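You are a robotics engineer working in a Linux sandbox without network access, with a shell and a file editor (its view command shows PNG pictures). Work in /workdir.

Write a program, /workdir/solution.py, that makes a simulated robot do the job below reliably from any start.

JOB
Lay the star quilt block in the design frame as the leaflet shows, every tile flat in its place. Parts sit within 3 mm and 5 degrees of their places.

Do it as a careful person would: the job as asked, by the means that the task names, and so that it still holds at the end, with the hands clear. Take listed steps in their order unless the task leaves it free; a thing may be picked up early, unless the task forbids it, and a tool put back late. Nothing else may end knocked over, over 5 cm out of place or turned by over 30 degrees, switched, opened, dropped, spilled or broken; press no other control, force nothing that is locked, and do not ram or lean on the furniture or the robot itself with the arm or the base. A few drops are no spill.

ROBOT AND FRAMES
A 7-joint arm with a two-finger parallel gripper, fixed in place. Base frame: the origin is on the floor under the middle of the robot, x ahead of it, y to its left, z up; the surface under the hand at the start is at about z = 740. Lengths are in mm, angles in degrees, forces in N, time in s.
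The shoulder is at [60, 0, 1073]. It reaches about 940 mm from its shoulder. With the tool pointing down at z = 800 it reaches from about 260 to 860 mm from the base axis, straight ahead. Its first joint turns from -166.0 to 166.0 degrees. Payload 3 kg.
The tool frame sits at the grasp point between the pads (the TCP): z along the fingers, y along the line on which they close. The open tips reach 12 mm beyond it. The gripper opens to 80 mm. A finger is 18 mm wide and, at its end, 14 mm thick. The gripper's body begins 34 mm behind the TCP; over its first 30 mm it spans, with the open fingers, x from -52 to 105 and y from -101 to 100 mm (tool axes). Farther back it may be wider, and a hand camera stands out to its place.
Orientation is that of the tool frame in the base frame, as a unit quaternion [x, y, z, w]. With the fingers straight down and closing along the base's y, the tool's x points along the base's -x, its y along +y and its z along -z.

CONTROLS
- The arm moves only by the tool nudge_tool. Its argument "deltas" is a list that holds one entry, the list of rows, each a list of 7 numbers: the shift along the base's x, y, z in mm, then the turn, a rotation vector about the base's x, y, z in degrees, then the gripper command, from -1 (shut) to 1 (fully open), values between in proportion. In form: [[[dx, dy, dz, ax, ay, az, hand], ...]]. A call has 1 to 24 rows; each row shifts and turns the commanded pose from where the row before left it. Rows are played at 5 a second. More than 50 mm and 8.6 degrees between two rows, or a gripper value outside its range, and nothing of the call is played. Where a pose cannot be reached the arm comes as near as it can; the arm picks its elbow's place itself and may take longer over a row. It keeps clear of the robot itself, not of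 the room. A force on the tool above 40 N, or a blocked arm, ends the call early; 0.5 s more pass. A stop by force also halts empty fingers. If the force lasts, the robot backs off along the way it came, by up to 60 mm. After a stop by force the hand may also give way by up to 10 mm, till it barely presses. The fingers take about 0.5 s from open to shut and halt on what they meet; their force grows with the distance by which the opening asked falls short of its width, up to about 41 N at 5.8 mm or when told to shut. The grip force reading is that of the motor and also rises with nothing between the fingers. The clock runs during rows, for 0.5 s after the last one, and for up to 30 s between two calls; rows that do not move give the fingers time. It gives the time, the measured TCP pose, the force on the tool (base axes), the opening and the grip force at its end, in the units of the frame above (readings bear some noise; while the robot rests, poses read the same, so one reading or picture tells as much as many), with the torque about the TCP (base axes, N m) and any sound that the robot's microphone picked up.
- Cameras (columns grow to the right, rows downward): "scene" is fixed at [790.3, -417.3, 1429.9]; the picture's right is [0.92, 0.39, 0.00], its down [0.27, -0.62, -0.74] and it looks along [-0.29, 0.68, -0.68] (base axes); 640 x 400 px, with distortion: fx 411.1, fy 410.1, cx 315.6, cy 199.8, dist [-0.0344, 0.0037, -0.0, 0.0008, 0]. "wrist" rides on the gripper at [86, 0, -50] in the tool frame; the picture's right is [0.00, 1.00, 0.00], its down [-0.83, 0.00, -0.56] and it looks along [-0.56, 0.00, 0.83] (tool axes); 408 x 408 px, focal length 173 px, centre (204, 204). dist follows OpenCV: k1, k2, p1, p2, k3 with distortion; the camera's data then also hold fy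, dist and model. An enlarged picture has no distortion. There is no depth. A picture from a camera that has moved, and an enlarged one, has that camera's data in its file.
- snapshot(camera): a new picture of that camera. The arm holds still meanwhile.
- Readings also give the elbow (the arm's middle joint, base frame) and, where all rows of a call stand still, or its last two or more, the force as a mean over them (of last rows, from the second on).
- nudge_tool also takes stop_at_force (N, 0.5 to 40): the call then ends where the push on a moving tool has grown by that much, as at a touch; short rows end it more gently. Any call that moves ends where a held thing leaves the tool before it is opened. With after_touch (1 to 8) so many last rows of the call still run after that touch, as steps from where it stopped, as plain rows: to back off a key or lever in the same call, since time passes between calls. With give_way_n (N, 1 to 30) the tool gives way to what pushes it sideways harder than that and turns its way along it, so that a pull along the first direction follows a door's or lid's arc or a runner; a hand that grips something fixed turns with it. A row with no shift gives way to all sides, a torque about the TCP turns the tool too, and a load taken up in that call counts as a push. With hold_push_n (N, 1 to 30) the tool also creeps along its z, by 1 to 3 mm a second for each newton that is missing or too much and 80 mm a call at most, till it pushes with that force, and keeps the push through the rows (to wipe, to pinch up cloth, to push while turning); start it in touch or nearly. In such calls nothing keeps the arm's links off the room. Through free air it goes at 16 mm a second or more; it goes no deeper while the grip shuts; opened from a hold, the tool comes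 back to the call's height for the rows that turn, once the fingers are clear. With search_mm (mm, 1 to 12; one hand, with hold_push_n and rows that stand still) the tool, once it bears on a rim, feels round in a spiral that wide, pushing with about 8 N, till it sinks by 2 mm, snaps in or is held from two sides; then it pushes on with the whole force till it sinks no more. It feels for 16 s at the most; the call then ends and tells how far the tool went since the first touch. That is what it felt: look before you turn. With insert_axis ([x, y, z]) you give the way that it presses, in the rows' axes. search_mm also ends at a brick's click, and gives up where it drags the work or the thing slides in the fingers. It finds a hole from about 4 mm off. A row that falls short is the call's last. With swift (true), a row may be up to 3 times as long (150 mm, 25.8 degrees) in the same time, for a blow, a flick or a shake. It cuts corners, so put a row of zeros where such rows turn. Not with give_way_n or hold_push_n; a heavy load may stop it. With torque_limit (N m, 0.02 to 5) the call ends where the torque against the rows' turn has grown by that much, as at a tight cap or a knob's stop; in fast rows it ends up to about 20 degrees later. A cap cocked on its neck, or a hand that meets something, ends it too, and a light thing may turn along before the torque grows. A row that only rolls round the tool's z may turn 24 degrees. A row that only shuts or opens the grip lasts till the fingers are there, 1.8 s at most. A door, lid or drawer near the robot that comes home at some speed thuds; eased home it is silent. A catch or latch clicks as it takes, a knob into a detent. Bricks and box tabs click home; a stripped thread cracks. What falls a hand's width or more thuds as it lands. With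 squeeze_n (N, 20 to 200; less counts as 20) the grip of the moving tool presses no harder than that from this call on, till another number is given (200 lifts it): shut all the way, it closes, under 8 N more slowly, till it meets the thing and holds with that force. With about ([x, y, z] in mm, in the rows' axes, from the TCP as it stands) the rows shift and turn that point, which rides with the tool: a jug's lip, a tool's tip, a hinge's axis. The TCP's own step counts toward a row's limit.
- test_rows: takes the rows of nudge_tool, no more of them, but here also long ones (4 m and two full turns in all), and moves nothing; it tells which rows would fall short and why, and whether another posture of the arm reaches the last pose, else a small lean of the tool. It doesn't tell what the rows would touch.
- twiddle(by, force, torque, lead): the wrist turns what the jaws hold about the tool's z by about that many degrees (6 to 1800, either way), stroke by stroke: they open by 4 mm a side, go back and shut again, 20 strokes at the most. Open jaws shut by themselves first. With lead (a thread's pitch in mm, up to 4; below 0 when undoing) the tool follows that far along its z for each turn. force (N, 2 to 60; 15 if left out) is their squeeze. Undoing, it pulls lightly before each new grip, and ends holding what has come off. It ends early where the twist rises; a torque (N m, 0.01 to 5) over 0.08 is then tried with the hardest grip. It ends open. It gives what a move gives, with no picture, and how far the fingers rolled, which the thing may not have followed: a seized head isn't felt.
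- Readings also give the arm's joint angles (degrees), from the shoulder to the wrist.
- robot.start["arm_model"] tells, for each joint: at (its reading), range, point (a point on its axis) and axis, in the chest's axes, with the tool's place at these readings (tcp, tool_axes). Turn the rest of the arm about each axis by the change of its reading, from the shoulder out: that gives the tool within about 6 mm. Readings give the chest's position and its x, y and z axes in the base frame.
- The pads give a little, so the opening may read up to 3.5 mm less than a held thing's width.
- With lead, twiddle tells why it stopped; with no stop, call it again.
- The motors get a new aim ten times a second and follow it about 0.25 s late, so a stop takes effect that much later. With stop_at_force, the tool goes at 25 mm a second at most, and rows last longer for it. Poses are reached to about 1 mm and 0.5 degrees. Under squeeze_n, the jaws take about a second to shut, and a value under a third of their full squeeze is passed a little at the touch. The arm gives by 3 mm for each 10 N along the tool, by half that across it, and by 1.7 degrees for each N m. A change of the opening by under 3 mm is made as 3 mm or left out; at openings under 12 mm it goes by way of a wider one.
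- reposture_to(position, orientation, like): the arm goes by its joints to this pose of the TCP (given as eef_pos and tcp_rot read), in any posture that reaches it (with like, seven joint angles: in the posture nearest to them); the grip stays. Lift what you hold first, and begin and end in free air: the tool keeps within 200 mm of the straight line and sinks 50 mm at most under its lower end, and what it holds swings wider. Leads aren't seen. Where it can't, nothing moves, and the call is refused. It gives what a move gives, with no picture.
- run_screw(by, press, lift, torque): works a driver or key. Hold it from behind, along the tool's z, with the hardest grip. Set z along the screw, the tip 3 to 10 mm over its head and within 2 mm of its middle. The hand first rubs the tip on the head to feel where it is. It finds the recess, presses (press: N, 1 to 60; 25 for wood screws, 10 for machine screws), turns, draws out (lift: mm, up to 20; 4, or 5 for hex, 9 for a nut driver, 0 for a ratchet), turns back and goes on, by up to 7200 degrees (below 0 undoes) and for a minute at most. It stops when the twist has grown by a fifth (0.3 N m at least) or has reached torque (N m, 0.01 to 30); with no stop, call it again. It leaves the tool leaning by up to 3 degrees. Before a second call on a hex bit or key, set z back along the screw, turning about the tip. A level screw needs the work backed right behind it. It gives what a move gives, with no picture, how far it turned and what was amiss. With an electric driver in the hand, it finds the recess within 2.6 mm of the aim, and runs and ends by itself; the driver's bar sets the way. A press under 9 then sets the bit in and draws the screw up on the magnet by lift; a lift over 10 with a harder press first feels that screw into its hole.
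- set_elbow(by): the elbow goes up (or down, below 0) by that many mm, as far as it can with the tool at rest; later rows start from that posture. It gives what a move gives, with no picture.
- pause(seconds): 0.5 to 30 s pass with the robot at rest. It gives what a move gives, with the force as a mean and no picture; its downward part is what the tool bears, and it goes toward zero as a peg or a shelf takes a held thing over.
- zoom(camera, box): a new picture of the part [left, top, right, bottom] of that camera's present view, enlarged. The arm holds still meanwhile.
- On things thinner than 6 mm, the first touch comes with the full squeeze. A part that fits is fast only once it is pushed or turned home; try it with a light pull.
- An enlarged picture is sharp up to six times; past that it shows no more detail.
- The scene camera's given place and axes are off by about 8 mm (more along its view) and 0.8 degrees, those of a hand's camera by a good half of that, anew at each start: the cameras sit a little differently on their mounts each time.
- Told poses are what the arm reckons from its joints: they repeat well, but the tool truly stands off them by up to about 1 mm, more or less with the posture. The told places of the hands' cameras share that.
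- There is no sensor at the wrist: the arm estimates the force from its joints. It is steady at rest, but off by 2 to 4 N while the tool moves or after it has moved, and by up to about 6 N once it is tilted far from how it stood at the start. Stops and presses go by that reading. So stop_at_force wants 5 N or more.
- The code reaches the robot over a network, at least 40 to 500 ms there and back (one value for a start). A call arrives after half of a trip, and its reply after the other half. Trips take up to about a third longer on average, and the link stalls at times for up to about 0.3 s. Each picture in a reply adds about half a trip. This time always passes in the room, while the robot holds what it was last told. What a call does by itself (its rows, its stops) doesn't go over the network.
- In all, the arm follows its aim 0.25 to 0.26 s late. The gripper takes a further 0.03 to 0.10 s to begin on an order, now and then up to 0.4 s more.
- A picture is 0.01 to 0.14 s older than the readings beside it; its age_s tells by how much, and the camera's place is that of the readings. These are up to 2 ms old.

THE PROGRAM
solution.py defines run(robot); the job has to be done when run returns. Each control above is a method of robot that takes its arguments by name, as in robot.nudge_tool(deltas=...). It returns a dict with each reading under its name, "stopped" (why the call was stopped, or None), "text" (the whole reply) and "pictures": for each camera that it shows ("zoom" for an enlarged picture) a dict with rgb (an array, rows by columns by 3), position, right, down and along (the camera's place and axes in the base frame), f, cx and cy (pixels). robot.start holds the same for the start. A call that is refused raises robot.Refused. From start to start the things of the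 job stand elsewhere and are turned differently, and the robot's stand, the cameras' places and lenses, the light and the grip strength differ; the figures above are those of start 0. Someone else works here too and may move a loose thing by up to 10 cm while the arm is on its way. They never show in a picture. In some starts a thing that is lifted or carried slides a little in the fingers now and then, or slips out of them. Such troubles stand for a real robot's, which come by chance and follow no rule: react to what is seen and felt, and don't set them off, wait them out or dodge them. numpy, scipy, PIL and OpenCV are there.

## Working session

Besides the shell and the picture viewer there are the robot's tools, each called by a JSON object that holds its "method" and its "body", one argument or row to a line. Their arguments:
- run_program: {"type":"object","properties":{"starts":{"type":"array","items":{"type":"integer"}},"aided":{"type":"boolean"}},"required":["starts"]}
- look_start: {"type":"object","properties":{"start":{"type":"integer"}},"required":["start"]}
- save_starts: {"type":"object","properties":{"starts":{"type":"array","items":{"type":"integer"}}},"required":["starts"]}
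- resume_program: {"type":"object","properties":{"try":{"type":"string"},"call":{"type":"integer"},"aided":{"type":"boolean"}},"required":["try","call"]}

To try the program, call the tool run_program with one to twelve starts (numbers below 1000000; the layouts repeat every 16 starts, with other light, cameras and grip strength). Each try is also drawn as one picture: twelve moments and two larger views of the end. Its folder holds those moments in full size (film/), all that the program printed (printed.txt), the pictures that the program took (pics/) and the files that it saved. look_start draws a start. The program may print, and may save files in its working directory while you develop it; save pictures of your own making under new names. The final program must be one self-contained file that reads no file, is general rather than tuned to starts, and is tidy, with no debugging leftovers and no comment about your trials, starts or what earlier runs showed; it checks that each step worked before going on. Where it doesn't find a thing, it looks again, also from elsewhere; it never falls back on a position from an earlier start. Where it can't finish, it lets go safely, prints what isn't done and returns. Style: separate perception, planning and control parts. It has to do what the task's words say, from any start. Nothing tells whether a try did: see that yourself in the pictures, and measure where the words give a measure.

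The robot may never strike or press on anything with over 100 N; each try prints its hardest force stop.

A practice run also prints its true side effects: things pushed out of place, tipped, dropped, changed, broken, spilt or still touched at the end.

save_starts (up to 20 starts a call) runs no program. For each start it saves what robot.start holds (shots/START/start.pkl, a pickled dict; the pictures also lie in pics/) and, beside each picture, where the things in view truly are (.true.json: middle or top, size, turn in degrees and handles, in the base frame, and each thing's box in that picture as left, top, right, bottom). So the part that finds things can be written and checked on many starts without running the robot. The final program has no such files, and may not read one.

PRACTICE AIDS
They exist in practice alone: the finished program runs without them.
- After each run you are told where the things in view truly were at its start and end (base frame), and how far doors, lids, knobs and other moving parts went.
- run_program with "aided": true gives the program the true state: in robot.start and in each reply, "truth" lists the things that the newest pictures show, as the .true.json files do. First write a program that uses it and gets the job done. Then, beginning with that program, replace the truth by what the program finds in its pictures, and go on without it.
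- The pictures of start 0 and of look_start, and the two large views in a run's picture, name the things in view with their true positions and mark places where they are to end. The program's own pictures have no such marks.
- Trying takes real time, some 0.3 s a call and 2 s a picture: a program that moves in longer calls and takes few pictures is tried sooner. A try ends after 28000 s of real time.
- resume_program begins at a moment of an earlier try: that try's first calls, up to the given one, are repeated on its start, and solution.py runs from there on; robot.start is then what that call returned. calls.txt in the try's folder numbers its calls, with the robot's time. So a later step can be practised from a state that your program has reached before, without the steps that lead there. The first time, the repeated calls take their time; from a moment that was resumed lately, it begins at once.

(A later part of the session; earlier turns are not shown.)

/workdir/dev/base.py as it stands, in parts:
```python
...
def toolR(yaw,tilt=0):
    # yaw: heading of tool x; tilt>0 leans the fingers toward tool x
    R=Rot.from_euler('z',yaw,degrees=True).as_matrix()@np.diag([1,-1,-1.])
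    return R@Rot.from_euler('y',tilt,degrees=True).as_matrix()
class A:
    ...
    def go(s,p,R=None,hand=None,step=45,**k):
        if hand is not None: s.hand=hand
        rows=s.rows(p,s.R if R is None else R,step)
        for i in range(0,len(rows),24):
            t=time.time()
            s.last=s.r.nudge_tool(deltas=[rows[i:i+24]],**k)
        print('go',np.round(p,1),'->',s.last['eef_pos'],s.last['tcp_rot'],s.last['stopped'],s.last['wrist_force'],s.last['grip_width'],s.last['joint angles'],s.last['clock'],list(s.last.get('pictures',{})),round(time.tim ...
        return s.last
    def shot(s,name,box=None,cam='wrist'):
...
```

View /tmp/a.png

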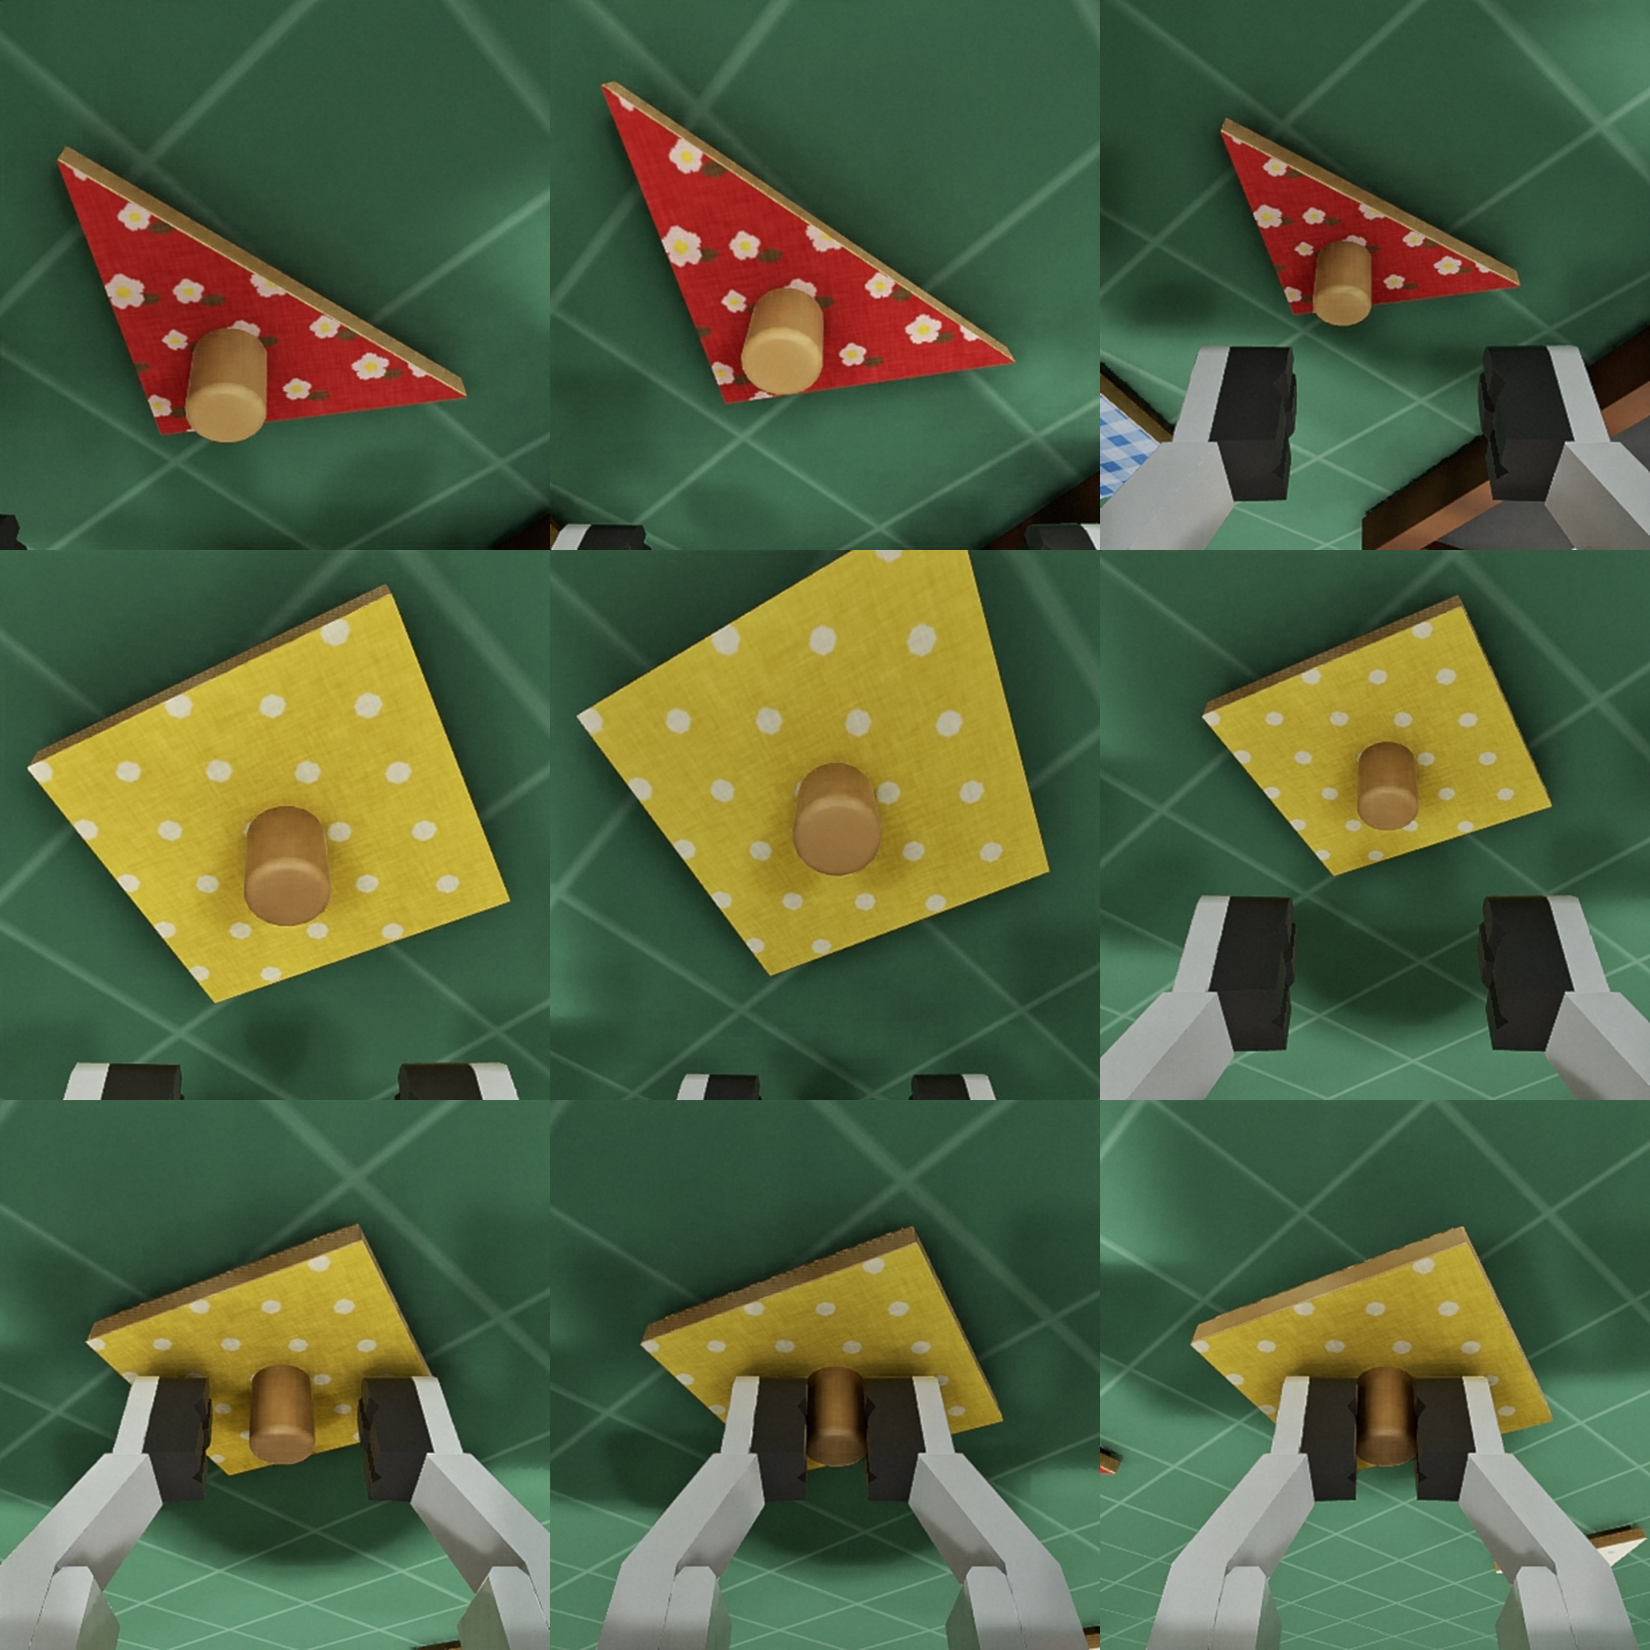

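View /tmp/b.png

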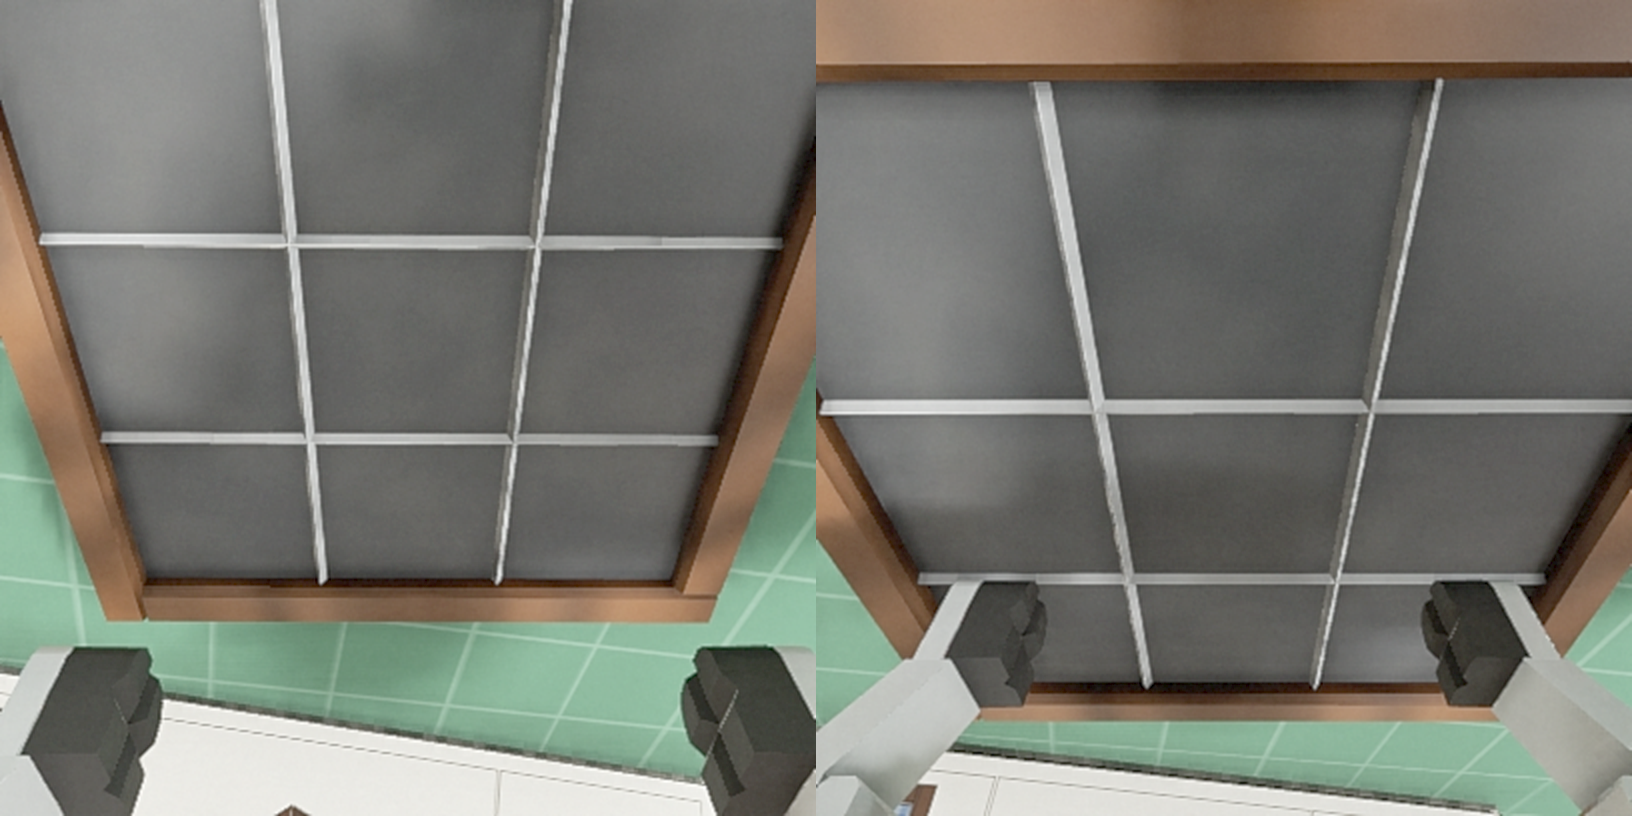

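```bash
cd /workdir; cat dev/base.py > solution.py; cat >> solution.py <<'E'
import os
def proj(c,P):
    d=np.array(P)-c['position']
    z=d@c['along']
    return c['cx']+c['f']*(d@c['right'])/z, c['cy']+c['f']*(d@c['down'])/z
def run(robot):
    t0=time.time(); print('start',t0,os.getcwd(),os.path.exists('/workdir/shots'))
    a=A(robot)
    tr=robot.start['truth']
    F=np.array(tr[0]['centre']); fy=tr[0]['yaw']
    az=np.degrees(np.arctan2(F[1],F[0]-60))
    base=fy+90*np.round((az+180-fy)/90)
    def at(yaw,tilt,look,dist):
        R=toolR(yaw,tilt); al=R@np.array([-.56,0,.83])
        return np.array(look)-al*dist-R@np.array([86,0,-50]),R
    def box(P,h):
        c=dict(position=a.p+a.R@[86,0,-50],right=a.R@[0,1,0],down=a.R@[-.83,0,-.56],along=a.R@[-.56,0,.83],f=173.3,cx=204,cy=204)
        u,v=proj(c,P); u=np.clip(u,h,408-h); v=np.clip(v,h,408-h)
        return [int(u)-h,int(v)-h,int(u)+h,int(v)+h]
    Rf=Rot.from_euler('z',base,degrees=True).as_matrix()
    k=0
    for yaw,z in [(-80,900),(-40,880),(0,870),(45,880),(90,900)]:
        a.go([F[0],F[1],z],toolR(base+yaw))
        a.shot(f'c{k}'); k+=1
    a.shot('scene',cam='scene')
    a.go([F[0],F[1],870],toolR(base))
    for i,(lx,ly,z) in enumerate([(-30,31,775),(-30,92,775),(0,0,800)]):
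        a.go(F*[1,1,0]+Rf@[lx,ly,z],toolR(base))
        a.shot(f'd{i}')
        a.shot(f'd{i}a',box(F+Rf@[-92,ly,0],34))
        a.shot(f'd{i}b',box(F+Rf@[31,31,0],34))
        a.shot(f'd{i}c',box(F+Rf@[-31,ly,0],34))
        a.shot(f'd{i}d',box(F+Rf@[92,92,0],50))
    print('fine steps')
    for d in [(0,0,0),(0.3,0,0),(0.3,0,0),(-0.3,0,0),(-0.3,0,0),(0,0.5,0),(0,-0.5,0),(0,0,-5),(0,0,5)]:
        p=a.p; a.last=robot.nudge_tool(deltas=[[list(d)+[0,0,0,1]]]); print(d,np.round(a.p-p,2),a.last['tcp_rot'],a.last['clock'])
    for tilt in (0,10,20,30,35,40,45):
        for r in (790,800,830,860,880,890):
            u=np.array([np.cos(np.radians(az-35)),np.sin(np.radians(az-35)),0])
            P=np.array([60,0,762])+u*r
            w=Rot.from_matrix(toolR(az-35,tilt)@toolR(az-35).T).as_rotvec(degrees=True)
            rows=[[0,0,60,0,0,az-35+360-base,1],list(P-a.p-[0,0,60])+list(w)+[1]]
            print(tilt,r,robot.test_rows(deltas=[rows])['text'])
    print('end',time.time()-t0)
E
```

```text
(no output)
```

{"method": "run_program", "body": {
  "starts": [0,8,12,14],
  "aided": true
}}

```text
start 0: the program ran to its end; ended at 29 s after 81 calls; force stops 0; side effects: none; picture: runs/005_start0/film.png
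truly, at the start (base frame, mm): design frame middle [483.0, 344.0, 748.0], turned -35.0 degrees; yellow square tile middle [585.0, 99.0, 751.0], turned -154.0 degrees; red triangle tile middle [345.0, 205.0, 751.0], turned 100.0 degrees; red triangle tile middle [672.0, -40.0, 751.0], turned 84.0 degrees; red triangle tile middle [218.0, 518.0, 751.0], turned 45.0 degrees; red triangle tile middle [552.0, -70.0, 751.0], turned 179.0 degrees; cream triangle tile middle [790.0, 199.0, 751.0], turned 167.0 degrees; cream triangle tile middle [412.0, 571.0, 751.0], turned -59.0 degrees; cream triangle tile middle [231.0, 361.0, 751.0], turned -58.0 degrees; cream triangle tile middle [291.0, 560.0, 751.0], turned -145.0 degrees; blue square tile middle [347.0, 450.0, 751.0], turned 143.0 degrees; blue square tile middle [677.0, 286.0, 751.0], turned -80.0 degrees; blue square tile middle [97.0, 572.0, 751.0], turned 111.0 degrees; blue square tile middle [446.0, 104.0, 751.0], turned 22.0 degrees; leaflet middle [707.0, 520.0, 873.0], turned -51.0 degrees
truly, at the end (base frame, mm): design frame middle [483.0, 344.0, 748.0], turned -35.0 degrees; yellow square tile middle [585.0, 99.0, 751.0], turned -154.0 degrees; red triangle tile middle [345.0, 205.0, 751.0], turned 100.0 degrees; red triangle tile middle [672.0, -40.0, 751.0], turned 84.0 degrees; red triangle tile middle [218.0, 518.0, 751.0], turned 45.0 degrees; red triangle tile middle [552.0, -70.0, 751.0], turned 179.0 degrees; cream triangle tile middle [790.0, 199.0, 751.0], turned 167.0 degrees; cream triangle tile middle [412.0, 571.0, 751.0], turned -59.0 degrees; cream triangle tile middle [231.0, 361.0, 751.0], turned -58.0 degrees; cream triangle tile middle [291.0, 560.0, 751.0], turned -145.0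 degrees; blue square tile middle [347.0, 450.0, 751.0], turned 143.0 degrees; blue square tile middle [677.0, 286.0, 751.0], turned -80.0 degrees; blue square tile middle [97.0, 572.0, 751.0], turned 111.0 degrees; blue square tile middle [446.0, 104.0, 751.0], turned 22.0 degrees; leaflet middle [707.0, 520.0, 873.0], turned -51.0 degrees
arm is stretched; short by 77.0 mm and 0.0 degrees; no clear posture reaches the last pose from here)
0 880 would fall short: row 2 (row 2: the arm is stretched; short by 100.0 mm and 0.0 degrees; no clear posture reaches the last pose from here)
0 890 would fall short: row 2 (row 2: the arm is stretched; short by 113.0 mm and 0.0 degrees; no clear posture reaches the last pose from here)
10 790 every row is in reach
10 800 every row is in reach
10 830 every row is in reach
10 860 would fall short: row 2 (row 2: the arm is stretched; short by 38.0 mm and 1.0 degrees; no clear posture reaches the last pose from here)
10 880 would fall short: row 2 (row 2: the arm is stretched; short by 63.0 mm and 1.0 degrees; no clear posture reaches the last pose from here)
10 890 would fall short: row 2 (row 2: the arm is stretched; short by 77.0 mm and 2.0 degrees; no clear posture reaches the last pose from here)
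20 790 every row is in reach
20 800 every row is in reach
20 830 every row is in reach
20 860 would fall short: row 2 (row 2: the arm is stretched; short by 4.0 mm and 0.0 degrees; no clear posture reaches the last pose from here)
20 880 would fall short: row 2 (row 2: the arm is stretched; short by 30.0 mm and 1.0 degrees; no clear posture reaches the last pose from here)
20 890 would fall short: row 2 (row 2: the arm is stretched; short by 44.0 mm and 2.0 degrees; no clear posture reaches the last pose from here)
30 790 every row is in reach
30 800 every row is in reach
30 830 every row is in reach
30 860 every row is in reach
30 880 would fall short: row 2 (row 2: the arm is stretched; short by 5.0 mm and 0.0 degrees; no clear posture reaches the last pose from here)
30 890 would fall short: row 2 (row 2: the arm is stretched; short by 17.0 mm and 1.0 degrees; no clear posture reaches the last pose from here)
35 790 every row is in reach
35 800 every row is in reach
35 830 every row is in reach
35 860 every row is in reach
35 880 every row is in reach
35 890 would fall short: row 2 (row 2: the arm is stretched; short by 9.0 mm and 1.0 degrees; no clear posture reaches the last pose from here)
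40 790 every row is in reach
40 800 every row is in reach
40 830 every row is in reach
40 860 every row is in reach
40 880 every row is in reach
40 890 every row is in reach
45 790 every row is in reach
45 800 every row is in reach
45 830 every row is in reach
45 860 every row is in reach
45 880 every row is in reach
45 890 every row is in reach
end 131.84407877922058

start 8: the program ran to its end; ended at 31 s after 81 calls; force stops 0; side effects: none; picture: runs/005_start8/film.png
truly, at the start (base frame, mm): design frame middle [458.0, 552.0, 748.0], turned -44.0 degrees; yellow square tile middle [549.0, 393.0, 751.0], turned -58.0 degrees; red triangle tile middle [239.0, 504.0, 751.0], turned 37.0 degrees; red triangle tile middle [658.0, 494.0, 751.0], turned -83.0 degrees; red triangle tile middle [206.0, 751.0, 751.0], turned -165.0 degrees; red triangle tile middle [617.0, 255.0, 751.0], turned -111.0 degrees; cream triangle tile middle [328.0, 429.0, 751.0], turned 95.0 degrees; cream triangle tile middle [386.0, 726.0, 751.0], turned -170.0 degrees; cream triangle tile middle [327.0, 832.0, 751.0], turned 50.0 degrees; cream triangle tile middle [61.0, 773.0, 751.0], turned 55.0 degrees; blue square tile middle [268.0, 644.0, 751.0], turned -135.0 degrees; blue square tile middle [484.0, 237.0, 751.0], turned 43.0 degrees; blue square tile middle [137.0, 625.0, 751.0], turned -78.0 degrees; blue square tile middle [781.0, 244.0, 751.0], turned 81.0 degrees
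truly, at the end (base frame, mm): design frame middle [458.0, 552.0, 748.0], turned -44.0 degrees; yellow square tile middle [549.0, 393.0, 751.0], turned -58.0 degrees; red triangle tile middle [239.0, 504.0, 751.0], turned 37.0 degrees; red triangle tile middle [658.0, 494.0, 751.0], turned -83.0 degrees; red triangle tile middle [206.0, 751.0, 751.0], turned -165.0 degrees; red triangle tile middle [617.0, 255.0, 751.0], turned -111.0 degrees; cream triangle tile middle [328.0, 429.0, 751.0], turned 95.0 degrees; cream triangle tile middle [386.0, 726.0, 751.0], turned -170.0 degrees; cream triangle tile middle [61.0, 773.0, 751.0], turned 55.0 degrees; blue square tile middle [268.0, 644.0, 751.0], turned -135.0 degrees; blue square tile middle [484.0, 237.0, 751.0], turned 43.0 degrees; blue square tile middle [137.0, 625.0, 751.0], turned -78.0 degrees; blue square tile middle [781.0, 244.0, 751.0], turned 81.0 degrees; leaflet middle [640.0, 785.0, 873.0], turned -50.0 degrees
 is in reach
0 800 every row is in reach
0 830 would fall short: row 2 (row 2: the arm is stretched; short by 49.0 mm and 0.0 degrees; no clear posture reaches the last pose from here)
0 860 would fall short: row 2 (row 2: the arm is stretched; short by 100.0 mm and 0.0 degrees; no clear posture reaches the last pose from here)
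0 880 would fall short: row 2 (row 2: the arm is stretched; short by 131.0 mm and 0.0 degrees; no clear posture reaches the last pose from here)
0 890 would fall short: row 2 (row 2: the arm is stretched; short by 147.0 mm and 0.0 degrees; no clear posture reaches the last pose from here)
10 790 every row is in reach
10 800 every row is in reach
10 830 every row is in reach
10 860 would fall short: row 2 (row 2: the arm is stretched; short by 50.0 mm and 1.0 degrees; no clear posture reaches the last pose from here)
10 880 would fall short: row 2 (row 2: the arm is stretched; short by 83.0 mm and 2.0 degrees; no clear posture reaches the last pose from here)
10 890 would fall short: row 2 (row 2: the arm is stretched; short by 102.0 mm and 2.0 degrees; no clear posture reaches the last pose from here)
20 790 every row is in reach
20 800 every row is in reach
20 830 every row is in reach
20 860 every row is in reach
20 880 would fall short: row 2 (row 2: the arm is stretched; short by 40.0 mm and 2.0 degrees; no clear posture reaches the last pose from here)
20 890 would fall short: row 2 (row 2: the arm is stretched; short by 57.0 mm and 2.0 degrees; no clear posture reaches the last pose from here)
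30 790 every row is in reach
30 800 every row is in reach
30 830 every row is in reach
30 860 every row is in reach
30 880 every row is in reach
30 890 would fall short: row 2 (row 2: the arm is stretched; short by 23.0 mm and 1.0 degrees; no clear posture reaches the last pose from here)
35 790 every row is in reach
35 800 every row is in reach
35 830 every row is in reach
35 860 every row is in reach
35 880 every row is in reach
35 890 would fall short: row 2 (row 2: the arm is stretched; short by 11.0 mm and 1.0 degrees; no clear posture reaches the last pose from here)
40 790 every row is in reach
40 800 every row is in reach
40 830 every row is in reach
40 860 every row is in reach
40 880 every row is in reach
40 890 every row is in reach
45 790 every row is in reach
45 800 every row is in reach
45 830 every row is in reach
45 860 every row is in reach
45 880 every row is in reach
45 890 every row is in reach
end 136.59828400611877

start 12: the program ran to its end; ended at 39 s after 81 calls; force stops 0; side effects: none; picture: runs/005_start12/film.png
truly, at the start (base frame, mm): design frame middle [604.0, 275.0, 748.0], turned -48.0 degrees; yellow square tile middle [515.0, 133.0, 751.0], turned -129.0 degrees; red triangle tile middle [397.0, 362.0, 751.0], turned 71.0 degrees; red triangle tile middle [684.0, 129.0, 751.0], turned 141.0 degrees; red triangle tile middle [221.0, 492.0, 751.0], turned -17.0 degrees; red triangle tile middle [860.0, -36.0, 751.0], turned 77.0 degrees; cream triangle tile middle [812.0, 194.0, 751.0], turned -132.0 degrees; cream triangle tile middle [523.0, 520.0, 751.0], turned -124.0 degrees; cream triangle tile middle [426.0, 486.0, 751.0], turned -171.0 degrees; cream triangle tile middle [490.0, 626.0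, 751.0], turned -79.0 degrees; blue square tile middle [212.0, 625.0, 751.0], turned 73.0 degrees; blue square tile middle [754.0, 73.0, 751.0], turned -157.0 degrees; blue square tile middle [315.0, 415.0, 751.0], turned 62.0 degrees; blue square tile middle [896.0, 83.0, 751.0], turned 179.0 degrees
truly, at the end (base frame, mm): design frame middle [604.0, 275.0, 748.0], turned -48.0 degrees; yellow square tile middle [515.0, 133.0, 751.0], turned -129.0 degrees; red triangle tile middle [397.0, 362.0, 751.0], turned 71.0 degrees; red triangle tile middle [684.0, 129.0, 751.0], turned 141.0 degrees; red triangle tile middle [221.0, 492.0, 751.0], turned -17.0 degrees; cream triangle tile middle [812.0, 194.0, 751.0], turned -132.0 degrees; cream triangle tile middle [523.0, 520.0, 751.0], turned -124.0 degrees; cream triangle tile middle [426.0, 486.0, 751.0], turned -171.0 degrees; cream triangle tile middle [490.0, 626.0, 751.0], turned -79.0 degrees; blue square tile middle [212.0, 625.0, 751.0], turned 73.0 degrees; blue square tile middle [754.0, 73.0, 751.0], turned -157.0 degrees; blue square tile middle [315.0, 415.0, 751.0], turned 62.0 degrees; blue square tile middle [896.0, 83.0, 751.0], turned 179.0 degrees; leaflet middle [814.0, 465.0, 873.0], turned -49.0 degrees
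row is in reach
0 800 every row is in reach
0 830 would fall short: row 2 (row 2: the arm is stretched; short by 43.0 mm and 0.0 degrees; no clear posture reaches the last pose from here)
0 860 would fall short: row 2 (row 2: the arm is stretched; short by 83.0 mm and 0.0 degrees; no clear posture reaches the last pose from here)
0 880 would fall short: row 2 (row 2: the arm is stretched; short by 111.0 mm and 0.0 degrees; no clear posture reaches the last pose from here)
0 890 would fall short: row 2 (row 2: the arm is stretched; short by 122.0 mm and 0.0 degrees; no clear posture reaches the last pose from here)
10 790 every row is in reach
10 800 every row is in reach
10 830 every row is in reach
10 860 would fall short: row 2 (row 2: the arm is stretched; short by 43.0 mm and 1.0 degrees; no clear posture reaches the last pose from here)
10 880 would fall short: row 2 (row 2: the arm is stretched; short by 70.0 mm and 1.0 degrees; no clear posture reaches the last pose from here)
10 890 would fall short: row 2 (row 2: the arm is stretched; short by 85.0 mm and 2.0 degrees; no clear posture reaches the last pose from here)
20 790 every row is in reach
20 800 every row is in reach
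20 830 every row is in reach
20 860 every row is in reach
20 880 would fall short: row 2 (row 2: the arm is stretched; short by 33.0 mm and 1.0 degrees; no clear posture reaches the last pose from here)
20 890 would fall short: row 2 (row 2: the arm is stretched; short by 49.0 mm and 2.0 degrees; no clear posture reaches the last pose from here)
30 790 every row is in reach
30 800 every row is in reach
30 830 every row is in reach
30 860 every row is in reach
30 880 every row is in reach
30 890 would fall short: row 2 (row 2: the arm is stretched; short by 20.0 mm and 1.0 degrees; no clear posture reaches the last pose from here)
35 790 every row is in reach
35 800 every row is in reach
35 830 every row is in reach
35 860 every row is in reach
35 880 every row is in reach
35 890 would fall short: row 2 (row 2: the arm is stretched; short by 9.0 mm and 1.0 degrees; no clear posture reaches the last pose from here)
40 790 every row is in reach
40 800 every row is in reach
40 830 every row is in reach
40 860 every row is in reach
40 880 every row is in reach
40 890 every row is in reach
45 790 every row is in reach
45 800 every row is in reach
45 830 every row is in reach
45 860 every row is in reach
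45 880 every row is in reach
45 890 every row is in reach
end 154.79989171028137

start 14: the program ran to its end; ended at 49 s after 81 calls; force stops 0; side effects: none; picture: runs/005_start14/film.png
truly, at the start (base frame, mm): design frame middle [593.0, 527.0, 748.0], turned -48.0 degrees; yellow square tile middle [566.0, 328.0, 751.0], turned -136.0 degrees; red triangle tile middle [326.0, 558.0, 751.0], turned 86.0 degrees; red triangle tile middle [704.0, 188.0, 751.0], turned 125.0 degrees; red triangle tile middle [232.0, 785.0, 751.0], turned -56.0 degrees; red triangle tile middle [813.0, 103.0, 751.0], turned -128.0 degrees; cream triangle tile middle [452.0, 425.0, 751.0], turned 111.0 degrees; cream triangle tile middle [448.0, 801.0, 751.0], turned -20.0 degrees; cream triangle tile middle [368.0, 722.0, 751.0], turned 149.0 degrees; cream triangle tile middle [150.0, 743.0, 751.0], turned -46.0 degrees; blue square tile middle [471.0, 652.0, 751.0], turned 137.0 degrees; blue square tile middle [753.0, 283.0, 751.0], turned -168.0 degrees; blue square tile middle [267.0, 641.0, 751.0], turned -34.0 degrees; blue square tile middle [700.0, 391.0, 751.0], turned -119.0 degrees
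truly, at the end (base frame, mm): design frame middle [593.0, 527.0, 748.0], turned -48.0 degrees; yellow square tile middle [566.0, 328.0, 751.0], turned -136.0 degrees; red triangle tile middle [326.0, 558.0, 751.0], turned 86.0 degrees; red triangle tile middle [704.0, 188.0, 751.0], turned 125.0 degrees; red triangle tile middle [232.0, 785.0, 751.0], turned -56.0 degrees; red triangle tile middle [813.0, 103.0, 751.0], turned -128.0 degrees; cream triangle tile middle [452.0, 425.0, 751.0], turned 111.0 degrees; cream triangle tile middle [448.0, 801.0, 751.0], turned -20.0 degrees; cream triangle tile middle [368.0, 722.0, 751.0], turned 149.0 degrees; cream triangle tile middle [150.0, 743.0, 751.0], turned -46.0 degrees; blue square tile middle [471.0, 652.0, 751.0], turned 137.0 degrees; blue square tile middle [753.0, 283.0, 751.0], turned -168.0 degrees; blue square tile middle [267.0, 641.0, 751.0], turned -34.0 degrees; blue square tile middle [700.0, 391.0, 751.0], turned -119.0 degrees; leaflet middle [824.0, 733.0, 873.0], turned -53.0 degrees
m and 0.0 degrees; no clear posture reaches the last pose from here)
0 860 would fall short: row 2 (row 2: the arm is stretched; short by 132.0 mm and 0.0 degrees; no clear posture reaches the last pose from here)
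0 880 would fall short: row 2 (row 2: the arm is stretched; short by 171.0 mm and 0.0 degrees; no clear posture reaches the last pose from here)
0 890 would fall short: row 2 (row 2: the arm is stretched; short by 189.0 mm and 0.0 degrees; no clear posture reaches the last pose from here)
10 790 every row is in reach
10 800 every row is in reach
10 830 every row is in reach
10 860 would fall short: row 2 (row 2: the arm is stretched; short by 65.0 mm and 1.0 degrees; no clear posture reaches the last pose from here)
10 880 would fall short: row 2 (row 2: the arm is stretched; short by 106.0 mm and 2.0 degrees; no clear posture reaches the last pose from here)
10 890 would fall short: row 2 (row 2: the arm is stretched; short by 129.0 mm and 3.0 degrees; no clear posture reaches the last pose from here)
20 790 every row is in reach
20 800 every row is in reach
20 830 every row is in reach
20 860 every row is in reach
20 880 would fall short: row 2 (row 2: the arm is stretched; short by 47.0 mm and 2.0 degrees; no clear posture reaches the last pose from here)
20 890 would fall short: row 2 (row 2: the arm is stretched; short by 71.0 mm and 3.0 degrees; no clear posture reaches the last pose from here)
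30 790 every row is in reach
30 800 every row is in reach
30 830 every row is in reach
30 860 every row is in reach
30 880 would fall short: row 2 (row 2: the arm is stretched; short by 6.0 mm and 0.0 degrees; no clear posture reaches the last pose from here)
30 890 would fall short: row 2 (row 2: the arm is stretched; short by 24.0 mm and 1.0 degrees; no clear posture reaches the last pose from here)
35 790 every row is in reach
35 800 every row is in reach
35 830 every row is in reach
35 860 every row is in reach
35 880 every row is in reach
35 890 would fall short: row 2 (row 2: the arm is stretched; short by 12.0 mm and 1.0 degrees; no clear posture reaches the last pose from here)
40 790 every row is in reach
40 800 every row is in reach
40 830 every row is in reach
40 860 every row is in reach
40 880 every row is in reach
40 890 every row is in reach
45 790 every row is in reach
45 800 every row is in reach
45 830 every row is in reach
45 860 every row is in reach
45 880 every row is in reach
45 890 every row is in reach
end 174.09720540046692
```

```bash
cd /workdir/runs; grep -h -E "^(start|end)" 005*/printed.txt; grep -v ^shot 005_start0/printed.txt | cut -c1-220
```

```text
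start 1798476095.8730009 /workdir/runs/005_start0 True
end 131.84407877922058
start 1798476095.578276 /workdir/runs/005_start12 True
end 154.79989171028137
start 1798476096.62094 /workdir/runs/005_start14 True
end 174.09720540046692
start 1798476098.0588822 /workdir/runs/005_start8 True
end 136.59828400611877
start 1798476095.8730009 /workdir/runs/005_start0 True
go [483. 344. 900.] -> [483.1, 344.2, 900.1] [0.216, 0.976, 0.0, -0.001] None [-0.2, 1.8, -2.1] 80.1 [44.4, 14.1, -5.3, 128.1, 2.3, 37.9, 62.5] 1.4 [] 3.45
go [483. 344. 880.] -> [483.1, 343.9, 880.0] [-0.13, 0.991, 0.0, -0.001] None [-1.0, 0.6, -1.0] 80.1 [38.6, 16.4, 0.5, 128.3, -0.2, 35.4, 24.3] 3.1 [] 3.97
go [483. 344. 870.] -> [482.4, 343.7, 869.6] [-0.463, 0.886, 0.0, 0.001] None [-0.7, 1.1, 0.9] 80.1 [32.3, 17.7, 6.7, 128.6, -3.8, 33.8, -13.3] 5.1 [] 5.44
go [483. 344. 880.] -> [483.4, 344.3, 880.3] [0.765, -0.643, 0.001, -0.001] None [-1.7, 1.2, -2.2] 80.1 [24.8, 16.9, 14.1, 128.3, -7.1, 35.3, -55.8] 7.0 [] 5.04
go [483. 344. 900.] -> [483.0, 343.7, 899.8] [0.954, -0.299, -0.002, 0.003] None [-1.1, 1.9, -1.7] 80.1 [17.5, 15.2, 21.6, 127.8, -8.9, 38.8, -99.8] 9.0 [] 5.37
go [483. 344. 870.] -> [483.1, 343.8, 869.7] [-0.458, 0.889, -0.004, 0.0] None [-3.4, 1.5, -1.6] 80.1 [33.4, 17.7, 5.7, 128.4, -3.8, 34.1, -12.6] 12.4 [] 8.34
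go [525.6 350.8 775. ] -> [524.9, 351.1, 775.0] [-0.463, 0.886, 0.0, 0.002] None [-2.5, 0.5, -1.3] 80.1 [32.3, 34.6, 4.4, 118.7, -5.6, 26.7, -14.3] 13.6 [] 3.18
go [575.6 315.8 775. ] -> [575.5, 315.5, 774.6] [-0.463, 0.887, 0.003, -0.002] None [-2.1, -0.7, -1.5] 80.1 [26.5, 37.1, 4.7, 113.4, -4.9, 29.8, -20.6] 15.6 [] 3.95
go [483. 344. 800.] -> [482.6, 343.9, 800.9] [-0.462, 0.887, -0.002, 0.002] None [-2.7, 0.2, -2.5] 80.1 [33.4, 26.9, 5.2, 127.6, -6.2, 25.6, -11.4] 17.8 [] 3.92
fine steps
(0, 0, 0) [0.5 0.2 0. ] [-0.462, 0.887, -0.002, 0.001] 19.6
(0.3, 0, 0) [ 0.2  0.1 -0.1] [-0.462, 0.887, -0.002, 0.001] 20.4
(0.3, 0, 0) [ 0.9  0.2 -0.1] [-0.462, 0.887, -0.002, 0.001] 21.1
(-0.3, 0, 0) [0.  0.1 0.1] [-0.462, 0.887, -0.002, 0.001] 21.9
(-0.3, 0, 0) [-0.9 -0.6  0.1] [-0.463, 0.887, -0.001, 0.001] 22.6
(0, 0.5, 0) [0. 0. 0.] [-0.462, 0.887, -0.002, 0.001] 23.4
(0, -0.5, 0) [0. 0. 0.] [-0.462, 0.887, -0.002, 0.001] 24.2
(0, 0, -5) [ 0.1  0.3 -5.5] [-0.462, 0.887, -0.002, 0.001] 24.9
(0, 0, 5) [-0.4 -0.2  5.3] [-0.462, 0.887, -0.001, 0.001] 25.7
0 790 every row is in reach
0 800 every row is in reach
0 830 would fall short: row 2 (row 2: the arm is stretched; short by 39.0 mm and 0.0 degrees; no clear posture reaches the last pose from here)
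0 860 would fall short: row 2 (row 2: the arm is stretched; short by 77.0 mm and 0.0 degrees; no clear posture reaches the last pose from here)
0 880 would fall short: row 2 (row 2: the arm is stretched; short by 100.0 mm and 0.0 degrees; no clear posture reaches the last pose from here)
0 890 would fall short: row 2 (row 2: the arm is stretched; short by 113.0 mm and 0.0 degrees; no clear posture reaches the last pose from here)
10 790 every row is in reach
10 800 every row is in reach
10 830 every row is in reach
10 860 would fall short: row 2 (row 2: the arm is stretched; short by 38.0 mm and 1.0 degrees; no clear posture reaches the last pose from here)
10 880 would fall short: row 2 (row 2: the arm is stretched; short by 63.0 mm and 1.0 degrees; no clear posture reaches the last pose from here)
10 890 would fall short: row 2 (row 2: the arm is stretched; short by 77.0 mm and 2.0 degrees; no clear posture reaches the last pose from here)
20 790 every row is in reach
20 800 every row is in reach
20 830 every row is in reach
20 860 would fall short: row 2 (row 2: the arm is stretched; short by 4.0 mm and 0.0 degrees; no clear posture reaches the last pose from here)
20 880 would fall short: row 2 (row 2: the arm is stretched; short by 30.0 mm and 1.0 degrees; no clear posture reaches the last pose from here)
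20 890 would fall short: row 2 (row 2: the arm is stretched; short by 44.0 mm and 2.0 degrees; no clear posture reaches the last pose from here)
30 790 every row is in reach
30 800 every row is in reach
30 830 every row is in reach
30 860 every row is in reach
30 880 would fall short: row 2 (row 2: the arm is stretched; short by 5.0 mm and 0.0 degrees; no clear posture reaches the last pose from here)
30 890 would fall short: row 2 (row 2: the arm is stretched; short by 17.0 mm and 1.0 degrees; no clear posture reaches the last pose from here)
35 790 every row is in reach
35 800 every row is in reach
35 830 every row is in reach
35 860 every row is in reach
35 880 every row is in reach
35 890 would fall short: row 2 (row 2: the arm is stretched; short by 9.0 mm and 1.0 degrees; no clear posture reaches the last pose from here)
40 790 every row is in reach
40 800 every row is in reach
40 830 every row is in reach
40 860 every row is in reach
40 880 every row is in reach
40 890 every row is in reach
45 790 every row is in reach
45 800 every row is in reach
45 830 every row is in reach
45 860 every row is in reach
45 880 every row is in reach
45 890 every row is in reach
end 131.84407877922058
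```

```bash
cd /workdir/runs/005_start0; cat > /workdir/dev/sheet.py <<'E'
import sys
from PIL import Image
def sheet(files,out,cols=4,size=408,gamma=1.0):
    rows=(len(files)+cols-1)//cols
    W=Image.new('RGB',(cols*size,rows*size))
    for i,f in enumerate(files):
        im=(Image.open(f) if isinstance(f,str) else Image.fromarray(f)).convert('RGB')
        s=size/max(im.size); im=im.resize((int(im.size[0]*s),int(im.size[1]*s)),Image.LANCZOS)
        if gamma!=1: im=im.point(lambda v:255*(v/255)**gamma)
        W.paste(im,((i%cols)*size,(i//cols)*size))
    W.save(out)
if __name__=='__main__':
    sheet(sys.argv[5:],sys.argv[1],int(sys.argv[2]),int(sys.argv[3]),float(sys.argv[4]))
E
python3 /workdir/dev/sheet.py /tmp/a.png 4 408 0.7 d0a.png d0b.png d0c.png d0d.png d1a.png d1b.png d1c.png d1d.png d2a.png d2b.png d2c.png d2d.png; cd ..; python3 /workdir/dev/sheet.py /tmp/b.png 5 330 1 005_start{0,8,12,14}/c?.png
```

```text
(no output)
```

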